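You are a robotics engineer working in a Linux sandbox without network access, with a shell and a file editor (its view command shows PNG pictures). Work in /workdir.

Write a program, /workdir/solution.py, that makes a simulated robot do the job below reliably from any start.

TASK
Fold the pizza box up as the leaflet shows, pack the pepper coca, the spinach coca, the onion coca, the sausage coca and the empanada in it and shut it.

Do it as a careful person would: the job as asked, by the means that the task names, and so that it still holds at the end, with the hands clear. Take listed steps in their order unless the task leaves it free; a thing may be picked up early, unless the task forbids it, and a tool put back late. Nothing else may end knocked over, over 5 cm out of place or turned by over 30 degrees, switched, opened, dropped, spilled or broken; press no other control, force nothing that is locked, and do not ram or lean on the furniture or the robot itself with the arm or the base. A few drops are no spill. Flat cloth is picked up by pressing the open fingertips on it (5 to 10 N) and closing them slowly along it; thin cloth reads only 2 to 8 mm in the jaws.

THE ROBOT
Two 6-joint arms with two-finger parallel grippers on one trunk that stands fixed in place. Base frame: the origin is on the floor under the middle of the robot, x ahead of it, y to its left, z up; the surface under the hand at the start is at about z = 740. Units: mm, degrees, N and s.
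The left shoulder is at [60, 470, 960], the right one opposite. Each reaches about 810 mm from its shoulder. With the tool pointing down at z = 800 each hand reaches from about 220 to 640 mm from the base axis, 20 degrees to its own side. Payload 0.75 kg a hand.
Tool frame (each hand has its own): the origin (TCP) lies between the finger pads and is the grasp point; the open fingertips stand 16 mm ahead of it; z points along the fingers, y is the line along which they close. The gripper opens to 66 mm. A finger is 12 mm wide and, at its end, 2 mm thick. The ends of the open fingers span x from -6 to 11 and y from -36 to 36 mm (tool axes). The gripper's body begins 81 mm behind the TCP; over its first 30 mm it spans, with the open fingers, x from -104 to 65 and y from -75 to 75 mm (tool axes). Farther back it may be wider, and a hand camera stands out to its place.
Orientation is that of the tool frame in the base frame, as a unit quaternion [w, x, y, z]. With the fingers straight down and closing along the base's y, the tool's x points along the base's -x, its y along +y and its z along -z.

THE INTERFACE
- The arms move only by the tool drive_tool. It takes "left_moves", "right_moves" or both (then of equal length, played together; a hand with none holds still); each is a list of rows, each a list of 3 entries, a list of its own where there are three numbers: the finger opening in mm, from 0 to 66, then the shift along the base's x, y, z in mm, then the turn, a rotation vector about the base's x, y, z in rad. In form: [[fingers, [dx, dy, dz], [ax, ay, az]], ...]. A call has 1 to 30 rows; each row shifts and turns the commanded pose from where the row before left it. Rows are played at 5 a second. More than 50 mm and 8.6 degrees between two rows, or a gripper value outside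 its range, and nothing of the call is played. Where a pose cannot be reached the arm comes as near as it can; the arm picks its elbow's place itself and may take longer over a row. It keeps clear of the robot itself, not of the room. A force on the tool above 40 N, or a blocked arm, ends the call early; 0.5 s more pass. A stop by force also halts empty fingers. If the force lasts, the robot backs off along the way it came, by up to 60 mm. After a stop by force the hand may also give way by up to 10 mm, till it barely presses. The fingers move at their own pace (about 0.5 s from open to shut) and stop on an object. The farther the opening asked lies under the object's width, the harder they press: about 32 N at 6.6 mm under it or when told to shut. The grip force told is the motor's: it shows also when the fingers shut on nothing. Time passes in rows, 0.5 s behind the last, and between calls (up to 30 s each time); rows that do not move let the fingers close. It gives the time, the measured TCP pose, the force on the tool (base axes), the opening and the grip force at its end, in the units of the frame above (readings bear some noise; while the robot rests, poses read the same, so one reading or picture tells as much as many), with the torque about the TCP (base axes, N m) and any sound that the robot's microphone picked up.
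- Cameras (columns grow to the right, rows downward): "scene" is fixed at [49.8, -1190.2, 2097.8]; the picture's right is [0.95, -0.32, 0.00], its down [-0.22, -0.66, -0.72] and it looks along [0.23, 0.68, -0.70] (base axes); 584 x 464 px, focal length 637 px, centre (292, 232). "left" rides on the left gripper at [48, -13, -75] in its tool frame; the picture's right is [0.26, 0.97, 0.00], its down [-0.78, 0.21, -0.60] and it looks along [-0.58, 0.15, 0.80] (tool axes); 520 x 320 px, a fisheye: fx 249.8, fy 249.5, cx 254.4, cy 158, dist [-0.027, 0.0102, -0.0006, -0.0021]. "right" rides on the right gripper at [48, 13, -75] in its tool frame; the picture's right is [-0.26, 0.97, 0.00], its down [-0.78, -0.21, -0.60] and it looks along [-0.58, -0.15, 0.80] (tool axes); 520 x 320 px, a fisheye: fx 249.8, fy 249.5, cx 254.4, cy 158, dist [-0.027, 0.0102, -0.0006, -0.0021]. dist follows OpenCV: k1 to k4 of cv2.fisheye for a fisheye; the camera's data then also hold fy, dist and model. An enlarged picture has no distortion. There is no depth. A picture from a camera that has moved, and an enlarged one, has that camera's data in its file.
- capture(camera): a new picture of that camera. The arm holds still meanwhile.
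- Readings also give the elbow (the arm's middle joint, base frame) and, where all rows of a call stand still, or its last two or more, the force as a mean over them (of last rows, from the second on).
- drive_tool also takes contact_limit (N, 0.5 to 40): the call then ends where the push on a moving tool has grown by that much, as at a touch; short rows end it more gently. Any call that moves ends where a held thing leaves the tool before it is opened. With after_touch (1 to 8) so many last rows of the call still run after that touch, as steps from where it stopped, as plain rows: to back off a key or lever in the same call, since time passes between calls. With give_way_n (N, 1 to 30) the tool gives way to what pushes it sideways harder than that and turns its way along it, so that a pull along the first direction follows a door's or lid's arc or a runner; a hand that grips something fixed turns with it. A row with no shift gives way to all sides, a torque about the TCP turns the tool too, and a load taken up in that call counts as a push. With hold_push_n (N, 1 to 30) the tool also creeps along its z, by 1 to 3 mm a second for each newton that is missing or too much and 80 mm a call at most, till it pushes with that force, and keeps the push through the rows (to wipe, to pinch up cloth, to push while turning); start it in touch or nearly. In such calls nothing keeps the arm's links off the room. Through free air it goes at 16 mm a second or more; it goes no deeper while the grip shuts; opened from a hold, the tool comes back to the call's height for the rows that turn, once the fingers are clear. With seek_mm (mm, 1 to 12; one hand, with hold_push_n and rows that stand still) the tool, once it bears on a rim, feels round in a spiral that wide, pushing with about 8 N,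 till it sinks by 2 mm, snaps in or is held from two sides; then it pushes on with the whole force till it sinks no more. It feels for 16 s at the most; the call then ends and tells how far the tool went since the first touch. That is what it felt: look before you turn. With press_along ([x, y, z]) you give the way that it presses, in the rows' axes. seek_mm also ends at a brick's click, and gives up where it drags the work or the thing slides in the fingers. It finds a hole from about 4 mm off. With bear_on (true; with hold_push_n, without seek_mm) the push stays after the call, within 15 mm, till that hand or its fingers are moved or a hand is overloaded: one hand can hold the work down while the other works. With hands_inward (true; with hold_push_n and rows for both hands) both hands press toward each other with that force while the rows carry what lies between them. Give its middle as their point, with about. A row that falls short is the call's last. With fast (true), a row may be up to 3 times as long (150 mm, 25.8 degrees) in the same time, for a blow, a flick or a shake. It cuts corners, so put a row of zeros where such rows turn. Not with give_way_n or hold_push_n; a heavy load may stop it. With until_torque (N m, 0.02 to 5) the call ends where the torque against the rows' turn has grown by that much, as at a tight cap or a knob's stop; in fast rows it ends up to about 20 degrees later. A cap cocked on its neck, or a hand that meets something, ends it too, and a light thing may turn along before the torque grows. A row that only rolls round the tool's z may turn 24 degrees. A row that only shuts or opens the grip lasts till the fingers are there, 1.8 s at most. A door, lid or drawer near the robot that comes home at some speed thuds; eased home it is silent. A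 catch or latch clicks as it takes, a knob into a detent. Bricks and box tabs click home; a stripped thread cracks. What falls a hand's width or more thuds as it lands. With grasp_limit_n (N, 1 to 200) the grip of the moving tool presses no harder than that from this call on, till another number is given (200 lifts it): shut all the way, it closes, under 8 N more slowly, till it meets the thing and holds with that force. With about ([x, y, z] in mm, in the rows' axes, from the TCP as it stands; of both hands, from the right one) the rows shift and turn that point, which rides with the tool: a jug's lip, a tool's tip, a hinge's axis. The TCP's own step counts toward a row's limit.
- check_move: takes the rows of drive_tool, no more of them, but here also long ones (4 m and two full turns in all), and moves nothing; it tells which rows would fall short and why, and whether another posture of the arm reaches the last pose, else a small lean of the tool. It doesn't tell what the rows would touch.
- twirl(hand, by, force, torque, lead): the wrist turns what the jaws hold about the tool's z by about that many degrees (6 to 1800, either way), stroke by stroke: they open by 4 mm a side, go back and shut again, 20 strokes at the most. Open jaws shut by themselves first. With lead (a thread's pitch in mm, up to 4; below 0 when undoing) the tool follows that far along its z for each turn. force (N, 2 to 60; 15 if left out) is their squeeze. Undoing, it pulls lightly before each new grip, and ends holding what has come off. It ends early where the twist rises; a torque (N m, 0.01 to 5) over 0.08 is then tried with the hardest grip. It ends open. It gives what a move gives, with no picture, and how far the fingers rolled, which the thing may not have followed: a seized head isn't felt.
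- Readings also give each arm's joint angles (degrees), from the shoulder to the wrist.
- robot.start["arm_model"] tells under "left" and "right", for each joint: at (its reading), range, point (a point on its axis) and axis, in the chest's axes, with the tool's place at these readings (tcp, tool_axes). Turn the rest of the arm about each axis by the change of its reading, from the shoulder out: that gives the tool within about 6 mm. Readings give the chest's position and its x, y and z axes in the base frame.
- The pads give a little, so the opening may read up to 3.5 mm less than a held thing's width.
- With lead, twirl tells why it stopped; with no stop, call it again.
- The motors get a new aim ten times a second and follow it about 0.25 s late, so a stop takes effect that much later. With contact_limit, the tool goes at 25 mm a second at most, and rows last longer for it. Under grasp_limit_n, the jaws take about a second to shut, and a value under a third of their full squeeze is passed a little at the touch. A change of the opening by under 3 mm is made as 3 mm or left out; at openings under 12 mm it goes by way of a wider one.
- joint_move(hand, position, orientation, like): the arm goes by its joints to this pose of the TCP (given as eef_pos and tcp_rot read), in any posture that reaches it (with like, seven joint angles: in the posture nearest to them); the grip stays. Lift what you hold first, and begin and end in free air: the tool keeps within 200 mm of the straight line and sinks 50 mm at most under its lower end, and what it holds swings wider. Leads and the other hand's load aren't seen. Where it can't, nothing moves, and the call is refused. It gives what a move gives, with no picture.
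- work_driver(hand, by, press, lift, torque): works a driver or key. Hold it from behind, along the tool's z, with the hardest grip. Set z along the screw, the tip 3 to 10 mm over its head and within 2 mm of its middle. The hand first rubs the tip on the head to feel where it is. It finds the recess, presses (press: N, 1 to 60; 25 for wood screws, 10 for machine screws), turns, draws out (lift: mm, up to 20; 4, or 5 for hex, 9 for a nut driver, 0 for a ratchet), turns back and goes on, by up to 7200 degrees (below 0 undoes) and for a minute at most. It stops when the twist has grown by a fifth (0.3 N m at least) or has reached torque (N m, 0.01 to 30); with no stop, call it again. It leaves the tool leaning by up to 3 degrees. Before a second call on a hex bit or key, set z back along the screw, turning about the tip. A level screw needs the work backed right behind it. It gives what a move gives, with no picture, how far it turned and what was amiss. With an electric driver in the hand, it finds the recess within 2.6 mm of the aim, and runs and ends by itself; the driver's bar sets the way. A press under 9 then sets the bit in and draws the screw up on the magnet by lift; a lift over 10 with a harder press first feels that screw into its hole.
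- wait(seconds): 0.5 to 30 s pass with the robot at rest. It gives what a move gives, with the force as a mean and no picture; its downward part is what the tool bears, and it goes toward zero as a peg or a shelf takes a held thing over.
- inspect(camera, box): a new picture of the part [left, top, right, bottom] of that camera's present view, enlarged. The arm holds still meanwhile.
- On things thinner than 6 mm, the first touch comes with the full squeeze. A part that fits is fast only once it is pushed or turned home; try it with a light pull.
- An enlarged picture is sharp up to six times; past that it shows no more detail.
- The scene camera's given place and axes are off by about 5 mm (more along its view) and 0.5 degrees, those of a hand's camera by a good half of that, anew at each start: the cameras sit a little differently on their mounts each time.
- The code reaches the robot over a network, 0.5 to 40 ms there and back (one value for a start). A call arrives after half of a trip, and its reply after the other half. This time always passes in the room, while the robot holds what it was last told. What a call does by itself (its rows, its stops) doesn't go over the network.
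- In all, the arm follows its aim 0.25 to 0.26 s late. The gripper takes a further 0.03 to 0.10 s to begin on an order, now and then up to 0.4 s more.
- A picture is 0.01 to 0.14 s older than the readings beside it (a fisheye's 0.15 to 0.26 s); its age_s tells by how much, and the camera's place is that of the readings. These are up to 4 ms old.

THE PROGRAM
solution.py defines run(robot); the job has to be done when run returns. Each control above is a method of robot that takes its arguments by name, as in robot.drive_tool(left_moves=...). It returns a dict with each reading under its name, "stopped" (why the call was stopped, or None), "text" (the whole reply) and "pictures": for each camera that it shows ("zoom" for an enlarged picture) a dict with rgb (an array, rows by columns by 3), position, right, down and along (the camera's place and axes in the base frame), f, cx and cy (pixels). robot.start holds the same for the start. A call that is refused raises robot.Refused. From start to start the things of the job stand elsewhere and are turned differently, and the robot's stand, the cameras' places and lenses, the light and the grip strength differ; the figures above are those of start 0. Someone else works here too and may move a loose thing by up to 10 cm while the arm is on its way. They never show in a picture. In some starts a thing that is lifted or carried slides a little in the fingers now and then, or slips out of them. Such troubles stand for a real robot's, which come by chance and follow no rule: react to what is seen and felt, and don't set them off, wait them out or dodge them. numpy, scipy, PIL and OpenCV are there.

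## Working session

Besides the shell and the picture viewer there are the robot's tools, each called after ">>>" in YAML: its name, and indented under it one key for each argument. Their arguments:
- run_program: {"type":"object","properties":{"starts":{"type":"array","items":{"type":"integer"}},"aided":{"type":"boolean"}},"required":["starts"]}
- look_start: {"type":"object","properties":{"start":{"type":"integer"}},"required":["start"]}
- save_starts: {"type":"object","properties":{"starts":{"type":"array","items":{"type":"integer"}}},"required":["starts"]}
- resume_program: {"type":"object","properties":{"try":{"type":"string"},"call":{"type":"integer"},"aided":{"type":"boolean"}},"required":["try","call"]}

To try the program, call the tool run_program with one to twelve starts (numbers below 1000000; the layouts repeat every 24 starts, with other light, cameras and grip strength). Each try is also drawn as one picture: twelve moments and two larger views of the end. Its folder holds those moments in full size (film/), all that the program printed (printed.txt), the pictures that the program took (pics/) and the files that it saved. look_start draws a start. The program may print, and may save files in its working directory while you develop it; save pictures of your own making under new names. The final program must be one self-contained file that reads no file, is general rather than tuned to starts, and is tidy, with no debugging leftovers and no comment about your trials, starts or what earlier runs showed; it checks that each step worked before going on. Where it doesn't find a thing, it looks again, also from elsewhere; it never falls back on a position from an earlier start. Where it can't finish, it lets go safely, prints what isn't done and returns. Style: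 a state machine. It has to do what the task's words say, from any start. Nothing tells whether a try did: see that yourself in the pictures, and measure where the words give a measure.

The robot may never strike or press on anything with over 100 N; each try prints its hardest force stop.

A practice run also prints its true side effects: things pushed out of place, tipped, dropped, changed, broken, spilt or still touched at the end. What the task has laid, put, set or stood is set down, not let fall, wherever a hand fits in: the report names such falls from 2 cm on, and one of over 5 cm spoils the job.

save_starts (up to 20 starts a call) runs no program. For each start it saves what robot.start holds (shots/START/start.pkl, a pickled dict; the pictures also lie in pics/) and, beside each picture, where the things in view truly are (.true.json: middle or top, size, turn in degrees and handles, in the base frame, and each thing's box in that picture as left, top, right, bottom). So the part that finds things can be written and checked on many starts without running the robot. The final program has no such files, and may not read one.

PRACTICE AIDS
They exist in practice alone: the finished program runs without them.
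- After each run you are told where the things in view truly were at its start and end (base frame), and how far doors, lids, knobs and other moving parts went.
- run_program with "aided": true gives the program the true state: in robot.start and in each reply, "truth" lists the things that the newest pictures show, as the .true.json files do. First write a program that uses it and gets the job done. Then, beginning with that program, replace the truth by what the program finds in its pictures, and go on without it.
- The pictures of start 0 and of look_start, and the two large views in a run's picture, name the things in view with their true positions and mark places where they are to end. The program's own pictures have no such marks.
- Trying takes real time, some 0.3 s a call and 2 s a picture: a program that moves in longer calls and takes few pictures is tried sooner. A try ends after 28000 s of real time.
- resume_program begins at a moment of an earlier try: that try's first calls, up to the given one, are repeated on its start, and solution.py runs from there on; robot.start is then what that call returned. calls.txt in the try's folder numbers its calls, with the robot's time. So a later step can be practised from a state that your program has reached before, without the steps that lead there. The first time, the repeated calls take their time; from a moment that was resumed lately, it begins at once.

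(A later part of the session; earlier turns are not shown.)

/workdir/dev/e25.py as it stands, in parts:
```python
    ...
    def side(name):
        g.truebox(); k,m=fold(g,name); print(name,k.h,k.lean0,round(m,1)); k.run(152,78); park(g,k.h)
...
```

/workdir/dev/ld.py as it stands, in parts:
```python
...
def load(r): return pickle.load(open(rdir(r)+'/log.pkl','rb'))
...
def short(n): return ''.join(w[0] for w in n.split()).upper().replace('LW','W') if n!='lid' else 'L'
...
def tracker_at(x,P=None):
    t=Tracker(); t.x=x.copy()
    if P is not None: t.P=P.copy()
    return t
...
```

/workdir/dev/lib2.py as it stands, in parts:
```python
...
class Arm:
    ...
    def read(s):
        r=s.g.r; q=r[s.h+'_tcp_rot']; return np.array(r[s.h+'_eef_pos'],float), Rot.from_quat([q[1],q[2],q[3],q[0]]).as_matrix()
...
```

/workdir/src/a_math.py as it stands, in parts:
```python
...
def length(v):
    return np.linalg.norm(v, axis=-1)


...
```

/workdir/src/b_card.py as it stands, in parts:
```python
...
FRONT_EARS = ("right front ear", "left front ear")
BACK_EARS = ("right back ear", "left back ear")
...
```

```bash
cd /workdir; cat > dev/q1.py <<'E'
exec(open('/workdir/dev/ld.py').read())
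for r in sorted(glob.glob('/workdir/runs/084*')):
    L,K=load(r); A={}; out=[]; lastw=''
    for l in L:
        box,T,fresh=l['truth']; w=l['where'].split(':')[0]
        tr=tracker_at(l['x']).angles
        if 'Press' in l['where'] or l['what']=='wait' and l['n']<130: out.append(f"{l['n']} wait RS={T.get('right side',0):.1f} LS={T.get('left side',0):.1f}")
        if w in('roll','squeeze') or (lastw=='hover' and w=='raise_wall'):
            if w=='squeeze' and lastw=='squeeze' and not l['r'].get('heard'): continue
            out.append(f"{l['n']} {w} "+' '.join(f"{short(n)}={T[n]:.1f}"+(f"[{tr[n]:.1f}]" if w=='raise_wall' and 'side' in n else '') for n in ('right side','left side','wall top','inner wall') if n in T)+' '+str(l['r'].get('heard') or ''))
        lastw=w
        if len(out)>8: break
    print(r[-8:],' | '.join(out))
E
python3 dev/q1.py; grep -h "fold_sides\|fold_ears" runs/084_start{0,16,5}/say.txt | cut -c1-110
```

```text
4_start0 85 wait RS=121.3 LS=11.8 | 86 wait RS=122.4 LS=11.8 | 103 wait RS=147.9 LS=11.8 | 104 wait RS=147.9 LS=11.8 | 124 wait RS=88.3 LS=142.0 | 125 wait RS=88.3 LS=142.0 | 253 raise_wall RS=88.2[88.1] LS=89.6[90.2] WT=0.3 IW=-0.1  | 263 roll RS=91.0 LS=90.6 WT=98.2 IW=52.5  | 264 roll RS=91.0 LS=90.6 WT=97.6 IW=59.6 
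4_start1 
_start12 91 wait RS=139.7 LS=13.5 | 92 wait RS=139.8 LS=13.5 | 113 wait RS=157.8 LS=13.5 | 114 wait RS=158.3 LS=13.5 | 263 raise_wall RS=91.9[92.6] LS=87.2[87.5] WT=-0.4 IW=0.6  | 273 roll RS=83.8 LS=91.9 WT=3.8 IW=3.0  | 274 roll RS=83.8 LS=91.9 WT=4.9 IW=3.4  | 275 squeeze RS=83.8 LS=91.9 WT=-2.6 IW=-2.0  | 308 roll RS=87.9 LS=91.7 WT=72.3 IW=90.1 
_start14 102 wait RS=143.9 LS=11.9 | 103 wait RS=144.7 LS=11.9 | 119 wait RS=86.2 LS=141.0 | 120 wait RS=86.2 LS=141.3 | 257 raise_wall RS=86.0[85.9] LS=92.0[93.8] WT=0.5 IW=0.0  | 267 roll RS=90.4 LS=90.0 WT=97.8 IW=56.6  | 268 roll RS=90.4 LS=90.0 WT=97.1 IW=60.6  | 269 squeeze RS=90.3 LS=90.0 WT=96.3 IW=62.8 
_start16 105 wait RS=113.2 LS=11.7 | 106 wait RS=113.6 LS=11.7 | 124 wait RS=146.3 LS=11.7 | 125 wait RS=146.6 LS=11.7 | 256 raise_wall RS=88.5[88.4] LS=87.3[87.6] WT=-0.0 IW=0.0  | 265 roll RS=91.7 LS=87.8 WT=71.2 IW=84.3  | 266 roll RS=91.7 LS=87.9 WT=70.5 IW=92.8  | 267 squeeze RS=91.7 LS=88.3 WT=69.5 IW=110.6  | 282 roll RS=89.0 LS=91.7 WT=61.9 IW=101.8 
_start18 85 wait RS=139.9 LS=11.7 | 86 wait RS=139.9 LS=11.7 | 103 wait RS=155.5 LS=11.7 | 104 wait RS=156.4 LS=11.7 | 123 wait RS=93.5 LS=139.2 | 124 wait RS=93.5 LS=139.0 | 241 raise_wall RS=90.3[91.4] LS=88.3[88.5] WT=0.8 IW=0.0  | 251 roll RS=87.7 LS=91.7 WT=69.3 IW=84.9  | 252 roll RS=87.8 LS=91.7 WT=70.0 IW=91.7 
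_start19 
_start21 325 raise_wall RS=91.6[91.5] LS=91.0[90.6] WT=0.7 IW=-0.0  | 335 roll RS=91.1 LS=90.3 WT=97.3 IW=56.0  | 336 roll RS=91.2 LS=90.3 WT=97.3 IW=60.3  | 337 squeeze RS=91.2 LS=90.3 WT=96.7 IW=62.8  | 343 squeeze RS=89.9 LS=90.3 WT=80.3 IW=100.1 click, click
4_start3 
4_start4 125 wait RS=0.3 LS=0.2 | 126 wait RS=0.3 LS=0.2
4_start5 393 raise_wall RS=90.2[89.9] LS=87.6[88.0] WT=-0.0 IW=0.0  | 402 roll RS=91.6 LS=87.9 WT=72.9 IW=80.8  | 403 roll RS=91.6 LS=88.0 WT=73.3 IW=90.3  | 404 squeeze RS=91.7 LS=88.3 WT=69.6 IW=110.4  | 418 roll RS=91.7 LS=90.9 WT=61.2 IW=100.2  | 419 squeeze RS=91.7 LS=90.9 WT=66.5 IW=113.3  | 433 roll RS=91.8 LS=91.7 WT=60.1 IW=102.6  | 434 squeeze RS=91.7 LS=91.7 WT=63.9 IW=115.9  | 451 roll RS=91.8 LS=91.7 WT=57.5 IW=105.9 
4_start8 373 raise_wall RS=90.8[90.3] LS=88.5[88.4] WT=-0.3 IW=0.3  | 382 roll RS=91.7 LS=87.8 WT=66.8 IW=88.3  | 383 roll RS=91.7 LS=87.9 WT=66.0 IW=95.9  | 384 squeeze RS=91.7 LS=87.9 WT=66.0 IW=98.8  | 442 raise_wall RS=83.6[83.2] LS=88.4[87.6] WT=36.7 IW=65.9  | 452 roll RS=91.8 LS=92.1 WT=18.2 IW=95.2  | 453 squeeze RS=91.8 LS=92.1 WT=13.5 IW=99.3  | 482 roll RS=91.8 LS=91.8 WT=52.6 IW=105.2  | 483 squeeze RS=91.8 LS=91.8 WT=59.0 IW=120.4 
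26 survey>fold_sides 442 130 178  err[ 0 -4 -1]
43 fold_sides>fold_sides 438 136 178 RS=10
57 fold_sides>fold_sides 426 134 181 
75 fold_sides>fold_sides 411 127 186 LS=13
90 fold_sides>fold_sides 427 131 192 RS=74 RBE=-15~12(0) err[-1 -3  0]
108 fold_sides>fold_sides 432 129 190 RS=89 RFE=-15~12(-13) RBE=-13 err[ 0 -4 -1]
129 fold_sides>fold_sides 428 130 192 LS=85 LFE=3(-1) LBE=-15~12(-1)
152 fold_sides>fold_sides 426 130 193 LS=97 LFE=-40 LBE=-15~12(-41) err[ 3 -3 -1]
152 fold_sides>fold_ears 426 130 193 LBE=-15~12(-41) err[ 3 -3 -1]
163 fold_ears>fold_ears 370 179 173  err[ 2 -4  0]
178 fold_ears>fold_ears 369 181 173 RFE=80 LBE=-15~12(-41) err[ 0 -3  0]
192 fold_ears>fold_ears 370 181 172 LS=96(92) LFE=78 LBE=-15~12(-41)
207 fold_ears>fold_ears 370 182 173 RBE=98 LS=93 LBE=-40
216 fold_ears>fold_ears 388 198 157  err[ 2 -3 -1]
232 fold_ears>fold_ears 390 196 157 LS=90 LBE=98
232 fold_ears>fold_front 390 196 157 
26 survey>fold_sides 366 56 198 
44 fold_sides>fold_sides 380 55 190 RS=11(8) err[-1  5 -1]
61 fold_sides>fold_sides 363 45 196 LS=6(4) err[-5  2  0]
76 recover>fold_sides 357 41 198 LS=3(5)
93 fold_sides>fold_sides 342 26 207 LS=14(12) err[-4  1  0]
110 fold_sides>fold_sides 357 33 212 RS=67 RBE=-15~12(1) LS=12 err[-3 -1  0]
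129 fold_sides>fold_sides 362 33 212 RS=87 RFE=-15~12 RBE=-13
147 fold_sides>fold_sides 361 40 213 LS=89 LFE=-15~3 LBE=-13
147 fold_sides>fold_ears 361 40 213 
151 fold_ears>fold_ears 360 40 213 RFE=-13
163 fold_ears>fold_ears 370 39 166 
178 fold_ears>fold_ears 369 39 166 RFE=79
193 fold_ears>fold_ears 371 38 165 LFE=79
204 fold_ears>fold_ears 378 61 187 
220 fold_ears>fold_ears 381 60 187 RBE=97
231 fold_ears>fold_ears 349 0 181 
246 fold_ears>fold_ears 349 3 180 LBE=95
246 fold_ears>fold_front 349 3 180 
26 survey>fold_sides 400 74 178 
37 recover>fold_sides 399 75 178 RS=2~2(0)
54 recover>fold_sides 401 75 177 RS=8
67 fold_sides>fold_sides 393 70 178  err[ 1 -5 -1]
84 fold_sides>fold_sides 382 69 183 LS=3 err[ 1 -5  0]
102 fold_sides>fold_sides 371 68 186 LS=13 err[ 0 -4  0]
115 fold_sides>fold_sides 400 64 187 
135 fold_sides>fold_sides 404 65 188 RS=83(86) RFE=-9 RBE=-15~12(-10)
156 fold_sides>fold_sides 407 67 189 RS=96 RFE=-42 RBE=-15~12(-42)
175 fold_sides>fold_sides 402 66 191 RBE=-15~12(-42) LS=82 LFE=-15~12(-1) err[ 2 -4 -1]
199 fold_sides>fold_sides 401 65 191 RBE=-15~12(-41) LS=97 LFE=-39(-40) LBE=-15~12(-41) err[ 4 -4 -1]
199 fold_sides>fold_ears 401 65 191 RBE=-15~12(-41) LBE=-15~12(-41) err[ 4 -4 -1]
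212 recover>fold_ears 401 64 192 RBE=1(-41) LBE=-41 err[ 4 -5  0]
223 fold_ears>fold_ears 411 22 151 RBE=1(-41) err[ 3 -5  0]
239 fold_ears>fold_ears 410 24 151 RS=95(91) RFE=78 RBE=1(-41) err[ 1 -4  0]
245 recover>fold_ears 411 23 151 RS=92 RBE=1(-41) err[ 2 -5  0]
251 recover>fold_ears 411 23 151 RBE=1(-41) err[ 2 -5  0]
263 fold_ears>fold_ears 351 0 180 RBE=2(-41) err[ 3 -5  0]
289 recover>fold_ears 385 3 182 RBE=2(-41) LFE=29~3(52) err[ 1 -4  0]
304 fold_ears>fold_ears 388 4 182 RBE=2(-41) LS=93(90) LFE=78 err[ 4 -3  0]
322 fold_ears>fold_ears 389 2 182 RBE=-37(-41) LS=90 err[ 3 -4  0]
332 fold_ears>fold_ears 376 82 173 RBE=-37(-41)
355 fold_ears>fold_ears 377 83 173 RBE=98
367 fold_ears>fold_ears 341 21 180  err[ 3 -3  0]
382 fold_ears>fold_ears 342 22 180 LBE=96 err[ 4 -1  0]
382 fold_ears>fold_front 342 22 180  err[ 4 -1  0]
```

```bash
cd /workdir; cat > dev/q2.py <<'E'
exec(open('/workdir/dev/ld.py').read())
for r in sys.argv[1:]:
    L,K=load(r); out=[]; last=None; on=False
    for l in L:
        box,T,fresh=l['truth']; w=l['where']
        now=(round(T.get('right side',0)),round(T.get('left side',0)))
        if min(now)>80 and max(now)<100: on=True
        if on and (last is None or now!=last): out.append(f"{l['n']}{w.split('<')[0][:9]} {now[0]}/{now[1]} e"+','.join(f"{T.get(n,0):.0f}" for n in FRONT_EARS+BACK_EARS if abs(T.get(n,0)-E.get(n,0))>4)); last=now
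        E=T
        if w.startswith('roll'): break
    print(r,' | '.join(out)); print()
E
python3 dev/q2.py 084_start0 084_start16 084_start5 084_start18 084_start21
```

```text
084_start0 126 88/85 e-1,-1 | 140 88/137 e | 141 88/138 e | 142 88/139 e | 143 88/140 e | 144 88/142 e | 145 88/144 e-15,-15 | 146 88/145 e | 147wait:1188 88/158 e-64,-65 | 148wait:1188 88/160 e-72,-72 | 149 88/96 e-41,-41 | 175 89/96 e87 | 186 89/94 e | 187 89/92 e98 | 196fly:1200 88/92 e | 200 87/92 e | 202 85/92 e162 | 203wait:1188 84/92 e | 204 87/92 e99 | 213 88/92 e | 225 88/91 e | 226 88/92 e107 | 227 88/90 e165 | 228wait:1188 88/89 e | 229 88/90 e98 | 254raise_wal 79/90 e | 256hold_upri 91/90 e | 263roll:1866 91/91 e91

084_start16 144 87/88 e-13,-13 | 173 85/88 e106 | 174 86/88 e155 | 175 87/88 e87 | 188 87/89 e106 | 190 87/88 e88 | 200take:1536 88/88 e | 213 87/88 e | 214 86/88 e114 | 215 87/88 e163 | 216wait:1188 85/88 e | 217 89/88 e97 | 218 88/88 e | 227 89/88 e | 228let_go:15 88/88 e | 241 88/84 e160 | 242wait:1188 88/83 e | 243 88/87 e99 | 257raise_wal 79/87 e | 259hold_upri 91/87 e | 260raise_wal 92/87 e88 | 265roll:1866 92/88 e89

084_start5 172 95/82 e | 174lift_off: 94/82 e | 187 94/137 e | 188 94/139 e | 189 94/140 e | 190 94/141 e | 191 94/143 e | 192 94/145 e-18,-18 | 193 94/146 e | 194wait:1188 94/158 e-65,-65 | 195wait:1188 94/160 e-71,-72 | 196 94/96 e-40,-41 | 218take:1536 95/96 e | 219 96/96 e | 220let_go:15 95/96 e | 233 94/96 e | 234 88/96 e98 | 235 90/96 e153 | 236 91/96 e88 | 258take:1536 92/96 e | 259 90/96 e | 272 90/94 e | 273 90/92 e94 | 276recover:2 90/84 e87 | 278picture:1 90/82 e | 298 90/83 e46 | 299 90/87 e28 | 300 90/88 e154 | 301 90/90 e88 | 315 88/90 e | 328take:1536 89/90 e | 329 90/90 e | 340 89/90 e | 341 90/90 e110 | 342 87/90 e163 | 344 91/90 e100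 | 362take:1536 90/90 e | 375 90/89 e | 376 90/88 e109 | 377 90/84 e162 | 379 90/88 e99 | 394raise_wal 80/88 e | 396hold_upri 91/88 e | 397raise_wal 92/88 e88

084_start18 125 94/83 e-1,-1 | 139 94/137 e | 140 93/138 e | 141 93/139 e | 142 93/140 e | 143 93/141 e | 144 93/143 e-13,-13 | 145 93/144 e-17,-17 | 146wait:1188 93/153 e-46,-47 | 147wait:1188 93/157 e-63,-63 | 148 93/94 e-34,-35 | 159 94/94 e | 172 92/94 e | 173 89/94 e100 | 174 88/94 e155 | 175 91/94 e86 | 186 91/93 e | 187 91/92 e100 | 189 91/91 e87 | 196fly:1200 90/91 e | 202 89/91 e163 | 203wait:1188 88/91 e | 204 90/91 e98 | 212take:1536 90/92 e | 225 90/91 e112 | 226 90/87 e162 | 227wait:1188 90/86 e | 228 90/88 e99 | 242raise_wal 90/78 e | 244hold_upri 90/91 e | 245raise_wal 90/92 e89 | 251roll:1866 88/92 e89

084_start21 189 95/84 e-1,-1 | 203 95/138 e | 204 95/140 e | 205 95/141 e | 206 95/142 e | 207 95/144 e-16,-16 | 208 95/146 e | 209 95/147 e | 210wait:1188 95/160 e-72,-72 | 211wait:1188 95/161 e | 212 95/96 e-42,-42 | 226 92/96 e | 227 90/96 e99 | 228 91/96 e155 | 229 90/96 e88 | 239take:1536 91/96 e | 254 91/94 e | 255 91/92 e98 | 256 91/91 e154 | 257 91/90 e87 | 258 91/91 e79 | 267take:1536 92/91 e | 280 90/91 e | 282 89/91 e163 | 284 91/91 e99 | 296 91/90 e | 297 91/92 e108 | 298 91/89 e160 | 299wait:1188 91/88 e | 300 91/91 e99 | 320take:1536 92/91 e | 326raise_wal 82/91 e | 327raise_wal 81/91 e | 328hold_upri 91/91 e | 335roll:1866 91/90 e90
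```

```bash
cd /workdir
sed -n '25,200p' runs/084_start0/say.txt | sed 's/  */ /g' | cut -c1-150; echo; tail -32 runs/084_start14/say.txt | sed 's/  */ /g' | cut -c1-150; echo;  tail -22 runs/084_start3/say.txt | sed 's/  */ /g' | cut -c1-150
```

```text
306 fold_wings>fold_wings 420 157 173 RS=91 RW=9 RFE=80(90) err[ 2 -3 0]
328 fold_wings>fold_wings 435 165 163 LW=10 err[ 0 -3 -1]
346 fold_wings>fold_wings 440 163 163 RW=88
369 fold_wings>fold_wings 444 164 162 RW=103 err[ 2 -3 -1]
390 fold_wings>fold_wings 443 163 162 LW=89 err[ 1 -6 -1]
410 fold_wings>fold_wings 443 163 163 LW=73 err[ 0 -5 0]
420 fold_wings>fold_wings 440 162 172 RFE=80(90) LFE=82(90) err[ 2 -4 -1]
438 fold_wings>fold_wings 440 159 172 LW=98 err[ 1 -7 -1]
438 fold_wings>fold_flap 440 159 172 err[ 1 -7 -1]
449 STOP row 1 (right): at 40 N (the read
455 recover>fold_flap 443 165 172 RFE=80(90) err[ 3 -5 -1]
475 fold_flap>fold_flap 442 166 172 LF=12 RFE=80(90) err[ 1 -4 -1]
500 fold_flap>fold_flap 439 171 173 LF=64 RFE=80(90) err[ 1 -5 -1]
500 fold_flap>raise_lid 439 171 173 RFE=80(90) err[ 1 -5 -1]
521 raise_lid>raise_lid 440 174 174 BW=22 RFE=81(90) err[ 2 -5 -1]
521 raise_lid>find_foods 440 174 174 RFE=81(90) err[ 2 -5 -1]
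527 find_foods>pack 440 174 174 RFE=81(90) LFE=82(90) err[ 2 -5 -1]
537 pack>pack 346 45 196 RFE=81(90) LFE=83(90) err[ 1 -3 -1]
556 pack>pack 345 45 196 RFE=81(90) LFE=84(90) err[ 0 -3 -1]
565 EXC the spinach coca is not in the fingers
568 HEARD fly:1200<inspect<recover thud
569 recover>pack 346 45 196 RFE=81(90) LFE=84(90) err[ 1 -3 -1]
581 NOFIT 581 carry:2193
581 NOFIT 581 carry:2195
588 pack>pack 344 45 196 RFE=81(90) LFE=84(90) err[-1 -3 -1]
608 pack>pack 344 45 196 RFE=81(90) LFE=84(90) err[-1 -3 -1]
620 NOFIT 620 carry:2193
620 NOFIT 620 carry:2195
625 SHORT set_down:2203 right would meet the other arm; short by 26.0 mm and 1.0 degrees)
627 pack>pack 345 45 196 LFE=84(90)
646 pack>pack 345 45 196 LFE=84(90)
646 pack>shut 345 45 196 LFE=84(90)
658 NOFIT 658 look:1232<take
689 shut>shut 345 46 195 BW=88 L=88(94) LF=71(86) RBE=97(90) LBE=98(91) err[ 1 -4 -1]
700 NOFIT 700 look:1232<take
736 shut>shut 343 55 195 WT=78~2(81) L=92(94) LF=85 RFE=82(90) RBE=97(90) LFE=84(90)
736 shut>None 343 55 195 WT=78~2(81) RFE=82(90) RBE=97(90) LFE=84(90)
736 end 20:19 real 3055s cpu 85s sim 1971s

679 EXC the pepper coca is not in the fingers
682 HEARD fly:1200<inspect<recover thud
683 recover>pack 372 -5 -16 WT=81~2(91) IW=106~2(88) LFE=82(90) err[4 2 0]
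702 pack>pack 372 -3 -16 WT=82~2(91) IW=106~2(88) RFE=85(90) LFE=83(90) err[4 4 0]
720 pack>pack 371 -4 -16 WT=82~2(91) IW=106~2(88) RFE=85(90)
721 SHORT fly:1200<aim_at_food left end (1 is at the shoulder); short by 9.0 mm and 0.0 degrees)
724 EXC the onion coca is not where it was
728 recover>pack 372 -5 -16 WT=82~2(91) IW=107~2(88) RFE=86(90) LFE=82(90) err[4 2 0]
728 pack>find_foods 372 -5 -16 WT=82~2(91) IW=107~2(88) RFE=86(90) LFE=82(90) err[4 2 0]
733 find_foods>pack 372 -5 -16 WT=82~2(91) IW=107~2(88) RFE=86(90) LFE=82(90) err[4 2 0]
741 EXC the onion coca is not in the fingers
745 HEARD fly:1200<inspect<recover thud
746 recover>pack 372 -5 -16 WT=82~2(91) IW=107~2(88) LFE=82(90) err[4 2 0]
754 EXC the onion coca is not in the fingers
768 recover>pack 371 -5 -16 WT=82~3(91) IW=106~3(88) RFE=86(90) LFE=84(90)
777 EXC the onion coca is not in the fingers
786 HEARD fly:1200<inspect<recover thud
791 recover>pack 371 -5 -16 WT=82~3(91) IW=106~3(88) RFE=86(90) LFE=84(90) err[3 2 0]
799 EXC the onion coca is not in the fingers
813 recover>pack 371 -6 -16 WT=82~3(91) IW=106~3(88) RFE=86~2(90) LFE=85(90) err[3 1 0]
821 EXC the onion coca is not in the fingers
830 HEARD fly:1200<inspect<recover thud
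835 recover>pack 371 -6 -16 WT=82~3(91) IW=106~3(88) RFE=86~2(90) LFE=86(90) err[3 1 0]
843 EXC the onion coca is not in the fingers
845 STOP recover:2275 row 4 (left): the held thing left
853 HEARD fly:1200<inspect<recover thud
858 recover>pack 371 -6 -16 WT=82~3(91) IW=106~3(88) RFE=83(90) LFE=86(90) err[3 1 0]
866 EXC the onion coca is not in the fingers
868 STOP recover:2275 row 5 (left): the held thing left
881 recover>pack 371 -6 -16 WT=82~3(91) IW=106~3(88) RFE=83(90) LFE=86(90) err[3 1 0]
881 CRASH pack:2463 perform:2311 attempt:2233 Stuck('packing the onion coca did not work in 8 tries')
881 end 20:20 real 3097s cpu 116s sim 2021s

0 layout 3
26 survey>fold_sides 365 -40 175 err[-2 -4 -1]
26 fold_sides>fold_wings 365 -40 175 err[-2 -4 -1]
39 fold_wings>fold_wings 375 19 179 err[-1 -4 0]
46 SHORT right ould meet the robot's body; short by 3.0 mm and 0.0 degrees)
49 STOP row 2 (right): at 40 N (the read
57 recover>fold_wings 375 18 179 RW=-4(0) err[-1 -5 -1]
76 fold_wings>fold_wings 373 18 180 RW=9(12) err[-1 -5 0]
86 STOP row 1 (right): at 40 N (the read
90 recover>fold_wings 369 21 177 err[ 0 -3 0]
100 STOP row 2 (right): at 40 N (the read
104 recover>fold_wings 364 21 175 err[ 0 -3 0]
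114 STOP row 2 (right): at 40 N (the read
118 recover>fold_wings 361 21 173 err[ 0 -4 0]
129 STOP row 1 (right): at 40 N (the read
133 recover>fold_wings 358 23 170 err[ 0 -4 -1]
148 fold_wings>fold_wings 356 27 168 LW=3
167 fold_wings>fold_wings 370 29 161 LW=11 err[-1 -3 -1]
167 CRASH fold_wings:2403 fold_flaps:2368 perform:2310 Stuck('there is no place for folding the right lid wing')
167 end 19:35 real 506s cpu 25s sim 288s
```

```bash
cd /workdir; sed -n '30,200p' runs/084_start21/say.txt | sed 's/  */ /g' | cut -c1-150; cat dev/tp.py
```

```text
364 SHORT right ould meet the robot's body; short by 4.0 mm and 1.0 degrees)
377 fold_wings>fold_wings 373 20 179 WT=80(86) IW=100(93) RFE=82(90) LS=88(90)
394 fold_wings>fold_wings 372 19 179 WT=80(86) IW=100(93) RFE=82(90) LFE=83(90)
398 SHORT right ould meet the robot's body; short by 3.0 mm and 1.0 degrees)
414 fold_wings>fold_wings 374 23 180 WT=80(86) IW=100(93) RW=10(13) RFE=82(90) LFE=83(90)
432 fold_wings>fold_wings 365 18 179 WT=79(86) IW=100(93) RFE=82(90) LW=8(6)
443 fold_wings>fold_wings 392 56 178 WT=79(86) IW=100(93) RFE=82(90) LFE=83(90)
460 fold_wings>fold_wings 391 54 179 RW=89 err[ 0 -4 0]
471 fold_wings>fold_wings 388 57 179 WT=79(86) IW=100~2(93) RFE=82(90) LFE=83(90)
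480 fold_wings>fold_wings 388 58 179 WT=79(86) IW=100~2(93) RFE=82(90) LFE=83(90)
489 fold_wings>fold_wings 386 58 180 WT=79(86) IW=100~2(93) RFE=82(90) LFE=83(90)
498 fold_wings>fold_wings 386 59 180 WT=79(86) IW=100~2(93) RFE=82(90) LFE=83(90)
508 fold_wings>fold_wings 390 59 180 WT=79(86) IW=100~2(93) RFE=82(90) LFE=83(90)
524 fold_wings>fold_wings 390 58 180 RW=100(98)
542 fold_wings>fold_wings 390 58 180 LW=88 err[ 1 -4 0]
552 fold_wings>fold_wings 401 61 179 WT=79(86) RFE=82(90)
562 fold_wings>fold_wings 400 60 180 WT=78(86) RFE=82(90)
580 fold_wings>fold_wings 400 58 180 LW=103
580 fold_wings>fold_flap 400 58 180 
602 fold_flap>fold_flap 403 59 180 LF=13 err[ 2 -3 -1]
626 fold_flap>fold_flap 402 58 180 LF=73
626 fold_flap>raise_lid 402 58 180 
632 NOFIT 632 look:1232<sight
632 EXC the box is not where it was
637 recover>raise_lid 402 57 180 WT=78~2(86) RFE=82(90)
657 raise_lid>raise_lid 405 56 181 WT=78~2(86) IW=100~2(93) BW=20(0) RFE=82(90) LFE=83(90)
657 raise_lid>find_foods 405 56 181 WT=78~2(86) IW=100~2(93) RFE=82(90) LFE=83(90)
664 find_foods>pack 405 56 181 WT=78~2(86) IW=100~2(93) RFE=82(90) LFE=83(90)
683 pack>pack 404 56 181 WT=78~2(86) IW=100~2(93) RFE=82(90) LFE=84(90) err[-1 -3 0]
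696 NOFIT 696 carry:2193
696 NOFIT 696 carry:2195
703 pack>pack 403 57 181 WT=78~2(86) IW=100~2(93) RFE=82(90) LFE=84(90)
723 pack>pack 403 56 181 WT=78~2(86) IW=100~2(93) RFE=83(90) LFE=84(90) err[-2 -3 0]
733 SHORT carry:2184 right would meet the other arm; short by 11.0 mm and 0.0 degrees)
735 SHORT set_down:2199 right m would meet the other arm; short by 8.0 mm and 0.0 degrees)
741 pack>pack 403 56 181 WT=78~2(86) IW=100~2(93) LFE=84(90) err[-2 -3 0]
741 pack>pack 403 56 181 WT=78~2(86) IW=100~2(93) LFE=84(90) err[-2 -3 0]
753 NOFIT 753 carry:2193
760 pack>pack 417 57 180 WT=78~2(86) IW=100~2(93) LFE=84(90)
771 SHORT carry:2184 right m would meet the other arm; short by 5.0 mm and 2.0 degrees)
774 STOP set_down:2200 row 6 (right): at 40 N (the read
777 STOP park:1211<make_way<fly row 6 (right): at 40 N (the read
782 recover>pack 417 57 180 WT=82(86) IW=105(93) RFE=84(90) LFE=85(90)
782 pack>find_foods 417 57 180 WT=82(86) IW=105(93) RFE=84(90) LFE=85(90)
824 find_foods>pack 417 57 180 RFE=84(90)
826 EXC the empanada is not where it was
830 recover>pack 417 58 180 WT=82~2(86) IW=105~2(93) RFE=84(90) LFE=85(90)
830 pack>find_foods 417 58 180 WT=82~2(86) IW=105~2(93) RFE=84(90) LFE=85(90)
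834 find_foods>pack 417 58 180 
836 EXC the empanada is not where it was
840 recover>pack 416 58 180 WT=82~2(86) IW=105~2(93) RFE=84(90) LFE=85(90)
840 pack>find_foods 416 58 180 WT=82~2(86) IW=105~2(93) RFE=84(90) LFE=85(90)
842 find_foods>pack 416 58 180 
844 EXC the empanada is not where it was
848 recover>pack 417 56 180 WT=79~2(86) IW=102~2(93) RFE=84(90) LFE=84(90) err[ 0 -4 0]
848 pack>find_foods 417 56 180 WT=79~2(86) IW=102~2(93) RFE=84(90) LFE=84(90) err[ 0 -4 0]
852 find_foods>pack 417 56 180 err[ 0 -4 0]
856 EXC the empanada is not where it was
870 recover>pack 417 57 180 WT=79~3(86) IW=101~2(93) RFE=86(90)
870 pack>find_foods 417 57 180 WT=79~3(86) IW=101~2(93) RFE=86(90)
872 find_foods>pack 417 57 180 
876 EXC the empanada is not where it was
888 recover>pack 417 57 180 WT=79~3(86) IW=101~3(93) RFE=86(90)
888 pack>find_foods 417 57 180 WT=79~3(86) IW=101~3(93) RFE=86(90)
892 find_foods>pack 417 57 180 WT=79~3(86) RFE=86(90)
894 EXC the empanada is not where it was
906 recover>pack 417 57 180 WT=79~3(86) IW=101~3(93) RFE=86(90)
906 pack>find_foods 417 57 180 WT=79~3(86) IW=101~3(93) RFE=86(90)
908 find_foods>pack 417 57 180 WT=79~3(86) RFE=86(90)
910 EXC the empanada is not where it was
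922 recover>pack 416 55 180 WT=79~3(86) IW=101~3(93) RFE=86(90) err[-1 -5 0]
922 pack>find_foods 416 55 180 WT=79~3(86) IW=101~3(93) RFE=86(90) err[-1 -5 0]
926 find_foods>pack 416 55 180 WT=79~3(86) RFE=86(90) err[-1 -5 0]
926 CRASH pack:2463 perform:2311 attempt:2233 Stuck('packing the empanada did not work in 8 tries')
926 end 20:24 real 3357s cpu 132s sim 2236s
"trace of packing calls: python3 dev/tp.py run from to food"
exec(open('/workdir/dev/ld.py').read())
L,K=load(sys.argv[1]); a,b=int(sys.argv[2]),int(sys.argv[3]); name=[n for n in FOODS if n.startswith(sys.argv[4])][0]
rig=fake_rig(pickle.load(open('/workdir/shots/0/start.pkl','rb'))); F=None
for l in L:
    F=l['foods'].get(name,F)
    if not a<=l['n']<=b or 'time' not in l['r'] or 'drive' not in l: continue
    r=l['r']; rig.reply=r; rig.tracker.x=l['x']; out=[l['n'],l['where'].split('<')[0].split(':')[0][:11],f"t{r['time']:.1f}"]
    T=planar([*F['centre'][:2],F['yaw']],F['centre'][2]-10); out.append(f"z{F['centre'][2]-10:.0f}"+(f"/{F['tilt']:.0f}" if F.get('tilt',0)>2 else ''))
    for arm in rig.arms:
        if arm.name in l['drive']:
            arm.drive=Drive(*l['drive'][arm.name]); P=inverse(T)@arm.pose
            out.append(f"|{arm.name[0]} {placed(P,[2.5,0,16]).round().astype(int)} yaw{wrapped(4*bearing(P[1,1],P[0,1]))/4:.0f} miss{(T[:3,:3].T@arm.miss()).round().astype(int)} F{arm.felt.round().astype(int)} w{arm.width:.1f} G{r[arm.name+'_grip_force']:.1f}")
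    print(' '.join(' '.join(map(str,out)).split()).replace('[ ','['),r.get('heard') or '')
```

```bash
cd /workdir; python3 dev/tp.py 084_start0 538 569 spin | cut -c1-150 | tail -12; python3 dev/tp.py 084_start0 538 556 pep | cut -c1-150;  python3 dev/tp.py 084_start14 733 746 oni | cut -c1-150; python3 dev/tp.py 084_start21 724 741 sau | cut -c1-150
```

```text
552 set_down t1582.0 z750 |l [366 -297 1] yaw-9 miss[1 1 1] F[0 0 1] w53.9 G0.1 
553 set_down t1583.8 z750 |l [367 -296 69] yaw-9 miss[0 0 0] F[0 -1 -4] w53.9 G0.0 
554 set_down t1584.9 z750 |l [349 -292 113] yaw-9 miss[0 0 0] F[5 -7 -2] w66.0 G0.0 
558 fly t1593.3 z750 |l [25 3 91] yaw-1 miss[0 0 0] F[1 0 3] w66.0 G0.1 
560 aim_at_food t1595.6 z750 |l [4 2 48] yaw1 miss[0 0 0] F[1 0 3] w66.0 G0.1 
562 aim_at_food t1597.5 z750 |l [3 3 29] yaw1 miss[0 0 0] F[1 0 2] w66.0 G0.1 
563 take t1599.1 z750 |l [4 4 4] yaw0 miss[0 0 0] F[1 0 3] w66.0 G0.0 
564 take t1601.8 z750 |l [5 3 3] yaw-1 miss[-1 0 2] F[1 1 1] w39.4 G4.2 
565 take t1602.8 z750 |l [5 3 2] yaw-1 miss[-1 0 2] F[2 0 3] w39.2 G3.9 
566 recover t1604.6 z750 |l [5 3 2] yaw-1 miss[-1 0 2] F[2 1 2] w39.2 G4.2 
567 recover t1606.1 z809 |l [5 2 2] yaw-1 miss[0 0 0] F[0 0 -5] w39.2 G4.1 
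568 fly t1611.1 z750 |l [344 -346 204] yaw-26 miss[0 0 0] F[-4 7 -2] w66.0 G0.0 thud
538 fly t1557.1 z750 |l [21 2 95] yaw3 miss[0 0 0] F[1 1 3] w65.8 G0.1 
540 aim_at_food t1559.5 z750 |l [3 3 45] yaw-1 miss[0 0 0] F[1 0 2] w65.8 G0.0 
542 aim_at_food t1561.4 z750 |l [3 2 29] yaw-1 miss[0 0 0] F[2 0 2] w65.8 G0.0 
543 take t1562.9 z750 |l [3 1 2] yaw-1 miss[0 2 1] F[1 0 2] w65.8 G0.1 
544 take t1565.7 z750 |l [3 3 1] yaw-1 miss[0 1 2] F[3 0 3] w40.9 G2.7 
545 take t1566.6 z750 |l [3 3 1] yaw-1 miss[0 1 2] F[3 0 3] w40.9 G2.5 
546 carry t1568.0 z795 |l [3 3 1] yaw-0 miss[1 3 2] F[0 -1 -6] w40.9 G1.8 
548 carry t1576.7 z809 |l [-5 2 1] yaw-0 miss[0 0 0] F[-5 6 0] w40.9 G2.4 
550 set_down t1579.0 z776 |l [-4 1 1] yaw-0 miss[0 0 0] F[0 -1 2] w40.9 G2.8 
551 set_down t1580.7 z752 |l [-5 2 1] yaw-1 miss[0 -1 -1] F[0 0 2] w40.9 G2.2 
552 set_down t1582.0 z743 |l [-4 1 8] yaw-1 miss[-1 -1 1] F[0 0 1] w53.9 G0.1 
553 set_down t1583.8 z743 |l [-5 1 76] yaw-1 miss[0 0 0] F[0 -1 -4] w53.9 G0.0 
554 set_down t1584.9 z743 |l [14 -1 120] yaw-1 miss[0 0 0] F[5 -7 -2] w66.0 G0.0 
734 fly t1750.2 z750 |l [-15 4 83] yaw-1 miss[0 0 0] F[3 0 2] w66.0 G0.1 
736 aim_at_food t1752.2 z750 |l [5 3 49] yaw-1 miss[0 0 0] F[-11 -1 1] w66.0 G0.1 
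738 aim_at_food t1754.1 z750 |l [4 5 33] yaw-1 miss[0 0 0] F[3 0 3] w66.0 G0.1 
739 take t1755.7 z750 |l [3 3 8] yaw-1 miss[0 0 0] F[2 0 2] w66.0 G0.1 
740 take t1759.1 z750 |l [1 4 4] yaw1 miss[1 2 3] F[-4 0 3] w39.0 G3.1 
741 take t1760.1 z750 |l [1 4 4] yaw1 miss[1 2 4] F[-4 0 3] w39.1 G3.5 
742 recover t1761.5 z750 |l [1 4 4] yaw1 miss[1 2 4] F[-4 0 3] w42.4 G7.4 
743 recover t1763.1 z804 |l [1 3 5] yaw1 miss[0 0 0] F[13 1 -3] w40.3 G2.7 
744 park t1766.0 z805 |r [244 -885 167] yaw38 miss[0 0 0] F[5 2 -1] w65.9 G0.0 
745 fly t1770.2 z750 |l [-40 -512 214] yaw37 miss[0 0 0] F[-5 7 -2] w66.0 G0.0 thud
724 fly t1868.9 z750 |r [-18 -1 86] yaw3 miss[0 0 0] F[2 -1 3] w66.0 G0.1 
726 aim_at_food t1871.0 z750 |r [-3 3 45] yaw-0 miss[0 0 0] F[1 0 2] w66.0 G0.1 
728 aim_at_food t1872.9 z750 |r [-1 1 29] yaw-0 miss[0 0 0] F[0 -1 2] w66.0 G0.0 
729 take t1874.4 z750 |r [-2 2 3] yaw-0 miss[-1 -1 2] F[0 0 2] w66.0 G0.1 
730 take t1877.9 z750 |r [-2 2 2] yaw-1 miss[0 -2 3] F[1 0 2] w40.7 G2.2 
731 take t1878.8 z750 |r [-2 2 2] yaw-1 miss[0 -2 3] F[0 0 2] w40.7 G2.2 
732 carry t1880.1 z795 |r [-3 1 2] yaw0 miss[1 -2 3] F[0 1 -4] w40.7 G2.4 
733 carry t1885.7 z866 |r [-2 2 3] yaw-1 miss[0 0 0] F[-9 -10 -1] w40.7 G2.2 
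735 set_down t1887.0 z866 |r [-2 2 3] yaw-1 miss[0 0 0] F[-4 -5 2] w40.7 G2.4 
736 set_down t1891.3 z807/8 |r [0 1 3] yaw-0 miss[-12 23 -60] F[3 -4 27] w40.7 G1.9 
737 set_down t1892.6 z743 |r [-2 2 66] yaw-1 miss[-11 23 -59] F[-4 -9 28] w53.6 G0.1 
738 set_down t1894.3 z743 |r [-23 17 80] yaw-1 miss[0 0 0] F[-2 -8 -3] w53.6 G0.1 
739 set_down t1895.3 z743 |r [-31 29 114] yaw0 miss[0 0 0] F[9 9 -1] w65.5 G0.1 
```

```bash
cd /workdir; cat > dev/q3.py <<'E'
exec(open('/workdir/dev/ld.py').read())
for r in sorted(glob.glob('/workdir/runs/'+sys.argv[1]+'*')):
    L,K=load(r); F={}; out=[]; B=None; prev=None
    for l in L:
        for n,t in l['foods'].items():
            c=np.array(t['centre'])
            if n in F and length(c-F[n][0])>8 and abs(c[2]-760)<3 and abs(F[n][0][2]-760)<3: out.append(f"{n[:4]} {F[n][1]}->{l['n']} {l['where'][:12]} {(c-F[n][0]).round()}")
            F[n]=(c,l['n'])
        b=l['truth'][0]
        if b is not None and B is not None and length(b[:2]-B[:2])>12 and l['where'].split(':')[0] in('fly','park','picture','hover','touch_down','calibrate','survey'): out.append(f"box {l['n']} {l['where'][:22]} {(b-B)[:3].round()}")
        B=b
    print(r[-8:],' | '.join(out))
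E
python3 dev/q3.py 084; python3 dev/tp.py 084_start1 50 80 spin | cut -c1-150 | head -24; ls runs/084_start1
```

```text
4_start0 pepp 212->213  [13. 22.  0.] | spin 212->213  [13. 20.  0.] | onio 212->213  [13. 19.  0.]
4_start1 pepp 36->37 aim_at_food: [30.  4.  0.]
_start12 
_start14 pepp 28->29  [8. 3. 0.] | onio 755->756 recover:2275 [-10.   6.   0.]
_start16 
_start18 box 258 fly:1200<inspect<perfo [19.  4. -1.] | box 321 fly:1200<inspect<recov [19.  9. -2.]
_start19 
_start21 pepp 267->268  [6. 9. 0.] | spin 267->268  [6. 8. 0.] | onio 267->268  [7. 8. 0.]
4_start3 
4_start4 
4_start5 box 277 fly:1200<inspect<recov [  21.   17. -354.]
4_start8 
50 aim_at_food t105.8 z750 |l [15 -92 44] yaw2 miss[0 0 0] F[-7 0 1] w66.0 G0.2 
52 aim_at_food t107.9 z750 |l [12 -92 29] yaw2 miss[0 0 0] F[-1 0 2] w66.0 G0.1 
53 take t109.5 z750 |l [13 -95 2] yaw2 miss[-1 2 2] F[-4 0 2] w66.0 G0.0 
54 take t112.8 z750 |l [13 -95 1] yaw2 miss[0 2 3] F[-2 0 2] w40.0 G6.8 
55 take t113.7 z750 |l [13 -95 1] yaw2 miss[0 2 3] F[2 -1 4] w39.9 G3.1 
56 recover t115.4 z750 |l [13 -95 1] yaw1 miss[0 3 3] F[-1 0 0] w41.7 G5.7 
58 recover t118.0 z750 |l [12 -89 65] yaw2 miss[0 0 0] F[4 0 -4] w39.9 G0.1 
59 fly t119.2 z750 |r [543 54 205] yaw36 miss[0 0 0] F[-5 -8 -3] w66.0 G0.0 
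61 fly t121.8 z750 |l [26 -91 90] yaw2 miss[0 0 0] F[9 -1 -1] w65.9 G0.1 
63 aim_at_food t124.5 z750 |l [12 -98 46] yaw2 miss[0 0 0] F[1 0 2] w65.9 G0.1 
65 aim_at_food t126.8 z750 |l [11 -98 25] yaw2 miss[0 0 0] F[-5 1 1] w65.9 G0.1 
66 take t128.2 z750 |l [12 -96 2] yaw2 miss[-1 -1 -1] F[1 1 2] w65.9 G0.1 
67 take t131.7 z750 |l [14 -96 1] yaw2 miss[-3 -1 1] F[0 1 5] w38.2 G0.7 
68 take t133.1 z750 |l [15 -97 1] yaw2 miss[-3 0 1] F[-5 0 1] w38.0 G3.8 
69 recover t135.3 z750 |l [14 -99 0] yaw2 miss[-2 0 1] F[0 1 5] w39.3 G7.1 
71 recover t137.9 z750 |l [14 -99 59] yaw1 miss[0 0 0] F[5 0 -3] w38.2 G0.0 
72 fly t139.0 z750 |r [542 52 203] yaw36 miss[0 0 0] F[2 2 2] w66.0 G0.1 
74 fly t141.8 z750 |l [25 -98 87] yaw2 miss[0 0 0] F[10 -2 -2] w66.0 G0.1 
76 aim_at_food t144.4 z750 |l [11 -102 39] yaw1 miss[0 0 0] F[-6 0 1] w66.0 G0.1 
78 aim_at_food t146.4 z750 |l [10 -100 25] yaw1 miss[0 0 0] F[-4 0 2] w66.0 G0.0 
79 take t147.9 z750 |l [10 -101 1] yaw1 miss[1 1 0] F[0 1 2] w66.0 G0.0 
80 take t151.1 z750 |l [10 -104 0] yaw1 miss[1 2 1] F[-3 1 5] w40.7 G2.2 
calls.txt
film
film.png
log.pkl
marks.pkl
pics
printed.txt
say.txt
solution.py
```

```bash
cd /workdir; sed 's/  */ /g' runs/084_start1/say.txt | cut -c1-130; python3 dev/tp.py 084_start1 30 56 pep | cut -c1-150 | head -24;  python3 dev/tp.py 084_start1 81 120 spin | cut -c1-150 | head -24
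```

```text
0 layout 1
26 survey>fold_sides 436 27 162 err[-4 -4 -1]
26 fold_sides>find_foods 436 27 162 err[-4 -4 -1]
34 find_foods>pack 436 27 162 err[-4 -4 -1]
38 EXC the pepper coca has been moved
40 recover>pack 436 27 162 err[-4 -4 -1]
48 EXC the pepper coca is not in the fingers
50 STOP recover:2275 row 5 (left): the held thing left
53 recover>pack 436 27 162 err[-4 -4 -1]
64 EXC the pepper coca has slipped out
67 recover>pack 436 27 162 err[-4 -4 -1]
67 pack>find_foods 436 27 162 err[-4 -4 -1]
69 find_foods>pack 436 27 162 err[-4 -4 -1]
88 pack>pack 437 26 161 err[-3 -5 -2]
97 EXC the spinach coca is not in the fingers
101 recover>pack 437 25 162 err[-3 -6 -1]
109 EXC the spinach coca is not in the fingers
113 recover>pack 437 25 162 err[-3 -6 -1]
131 pack>pack 440 24 161 err[ 0 -7 -2]
150 pack>pack 436 25 161 err[-4 -6 -2]
151 STOP park:1211<make_way<fly row 7 (left): at 40 N (the readi
152 STOP park:1211<make_way<fly row 6 (left): at 40 N (the readi
155 recover>pack 439 23 161 err[-1 -8 -2]
173 pack>pack 439 25 162 err[-1 -6 -1]
182 STOP carry:2183 row 4 (right): the held thing lef
184 recover>pack 438 24 161 err[-2 -7 -2]
184 pack>find_foods 438 24 161 err[-2 -7 -2]
186 find_foods>pack 438 24 161 err[-2 -7 -2]
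205 pack>pack 440 27 161 RW=0 err[ 0 -4 -2]
205 pack>shut 440 27 161 err[ 0 -4 -2]
205 shut>None 440 27 161 err[ 0 -4 -2]
205 end 19:39 real 676s cpu 65s sim 375s
31 fly t61.6 z750 |r [875 539 205] yaw35 miss[0 0 0] F[-4 1 0] w66.0 G0.1 
33 fly t64.0 z750 |r [848 466 157] yaw27 miss[0 0 0] F[0 -1 3] w66.0 G0.0 
35 touch_down t75.1 z750 |l [371 72 12] yaw24 miss[0 0 0] F[-1 0 2] w66.0 G0.0 |r [648 319 16] yaw24 miss[0 0 0] F[1 1 3] w66.0 G0.1 
36 touch_down t77.2 z750 |l [371 80 -7] yaw24 miss[1 -2 0] F[1 -2 11] w65.8 G0.1 |r [648 321 -6] yaw24 miss[0 0 0] F[2 1 17] w65.7 G0.0 
37 t79.5 z750 |l [352 26 -6] yaw27 miss[2 4 0] F[6 -8 5] w66.0 G0.1 |r [611 285 -6] yaw25 miss[2 5 -1] F[-4 -9 18] w66.0 G0.7 
38 t80.4 z750 |l [352 26 -6] yaw27 miss[2 4 0] F[5 -6 5] w66.0 G0.1 |r [611 285 -6] yaw25 miss[2 5 -1] F[-4 -8 17] w66.0 G0.2 
39 t81.3 z750 |l [352 27 -6] yaw28 miss[2 3 0] F[0 0 2] w66.0 G0.1 |r [611 285 -6] yaw26 miss[2 5 -1] F[-6 -8 16] w66.0 G0.1 
40 t82.2 z750 |l [351 28 -6] yaw28 miss[3 2 0] F[-1 1 3] w66.0 G0.2 |r [611 285 -6] yaw26 miss[2 5 0] F[-8 -5 16] w66.0 G0.0 
41 t83.2 z750 |l [352 28 -6] yaw29 miss[2 2 0] F[0 0 6] w66.0 G0.1 |r [611 285 -6] yaw26 miss[2 5 0] F[-1 -2 18] w66.0 G0.1 
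42 t83.9 z750 |l [352 28 -6] yaw28 miss[2 2 0] F[0 1 1] w66.0 G0.1 |r [611 285 -6] yaw27 miss[2 4 0] F[-3 2 17] w66.0 G0.1 
43 lift_off t85.6 z750 |l [352 32 74] yaw28 miss[0 0 0] F[0 -1 -4] w66.0 G0.0 |r [614 290 70] yaw28 miss[0 0 0] F[0 0 -4] w66.0 G0.1 
45 fly t93.7 z750 |r [532 133 203] yaw35 miss[0 0 0] F[-4 -7 -2] w66.0 G0.1 
48 fly t103.2 z750 |l [24 -10 90] yaw-1 miss[0 0 0] F[-6 0 0] w66.0 G0.1 
50 aim_at_food t105.8 z750 |l [6 -8 44] yaw1 miss[0 0 0] F[-7 0 1] w66.0 G0.2 
52 aim_at_food t107.9 z750 |l [3 -8 29] yaw1 miss[0 0 0] F[-1 0 2] w66.0 G0.1 
53 take t109.5 z750 |l [4 -11 2] yaw1 miss[-1 2 2] F[-4 0 2] w66.0 G0.0 
54 take t112.8 z750 |l [3 -8 1] yaw1 miss[0 2 3] F[-2 0 2] w40.0 G6.8 
55 take t113.7 z750 |l [4 -9 1] yaw1 miss[0 2 3] F[2 -1 4] w39.9 G3.1 
56 recover t115.4 z750 |l [4 -9 1] yaw0 miss[0 3 3] F[-1 0 0] w41.7 G5.7 
81 take t152.0 z750 |l [10 -104 0] yaw1 miss[1 2 1] F[-3 0 6] w40.7 G2.4 
82 carry t153.8 z750 |l [10 -104 43] yaw1 miss[0 3 3] F[1 0 -5] w37.1 G2.9 
83 carry t158.9 z750 |l [411 43 65] yaw28 miss[0 0 0] F[-7 9 0] w37.1 G2.7 
85 park t163.8 z750 |l [204 -263 225] yaw36 miss[0 0 0] F[4 -3 1] w66.0 G0.1 thud
86 fly t164.9 z750 |r [542 48 204] yaw36 miss[0 0 0] F[-1 -2 -1] w66.0 G0.1 
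88 fly t167.5 z750 |l [71 -194 148] yaw33 miss[0 0 0] F[1 0 2] w66.0 G0.0 
90 fly t171.2 z750 |l [-29 -295 259] yaw36 miss[0 0 0] F[-5 -2 -1] w66.0 G0.0 
92 fly t174.9 z750 |l [55 -71 153] yaw26 miss[0 0 0] F[0 0 2] w66.0 G0.1 
94 fly t178.4 z750 |l [-41 -167 264] yaw36 miss[0 0 0] F[9 1 2] w66.0 G0.0 
96 fly t183.0 z750 |r [848 389 159] yaw28 miss[0 0 0] F[1 0 2] w66.0 G0.1 
98 fly t186.4 z750 |r [994 474 259] yaw36 miss[0 0 0] F[-6 5 -2] w66.0 G0.1 
100 fly t191.3 z750 |l [406 -52 147] yaw-17 miss[0 0 0] F[1 0 2] w66.0 G0.1 
102 fly t198.3 z750 |l [424 36 79] yaw31 miss[0 0 0] F[1 -1 3] w66.0 G0.0 
104 aim_at_food t201.1 z750 |l [408 28 34] yaw27 miss[0 0 0] F[3 -5 1] w66.0 G0.1 
106 aim_at_food t203.4 z750 |l [409 27 19] yaw27 miss[0 0 0] F[1 1 2] w66.0 G0.0 
107 take t204.9 z750 |l [410 29 -4] yaw27 miss[0 -1 -2] F[-3 4 1] w66.0 G0.0 
108 take t208.3 z750 |l [411 29 -5] yaw27 miss[-1 -1 -1] F[-1 1 3] w36.7 G2.2 
109 take t209.2 z750 |l [411 29 -5] yaw27 miss[-1 -1 -1] F[0 2 3] w36.8 G3.5 
110 recover t210.7 z750 |l [411 29 -5] yaw27 miss[-2 -1 -1] F[-4 4 2] w39.4 G6.8 
112 recover t213.6 z750 |l [416 29 53] yaw27 miss[0 0 0] F[3 -4 -4] w37.2 G0.0 
113 park t217.8 z750 |l [207 -261 228] yaw36 miss[0 0 0] F[5 -2 -1] w66.0 G0.2 
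114 fly t221.9 z750 |r [544 50 204] yaw36 miss[0 0 0] F[1 1 2] w66.0 G0.0 
116 park t226.2 z750 |r [819 182 222] yaw36 miss[0 0 0] F[3 1 0] w66.0 G0.1 
117 fly t230.9 z750 |l [393 19 71] yaw27 miss[0 0 0] F[1 -1 3] w66.0 G0.0 
```

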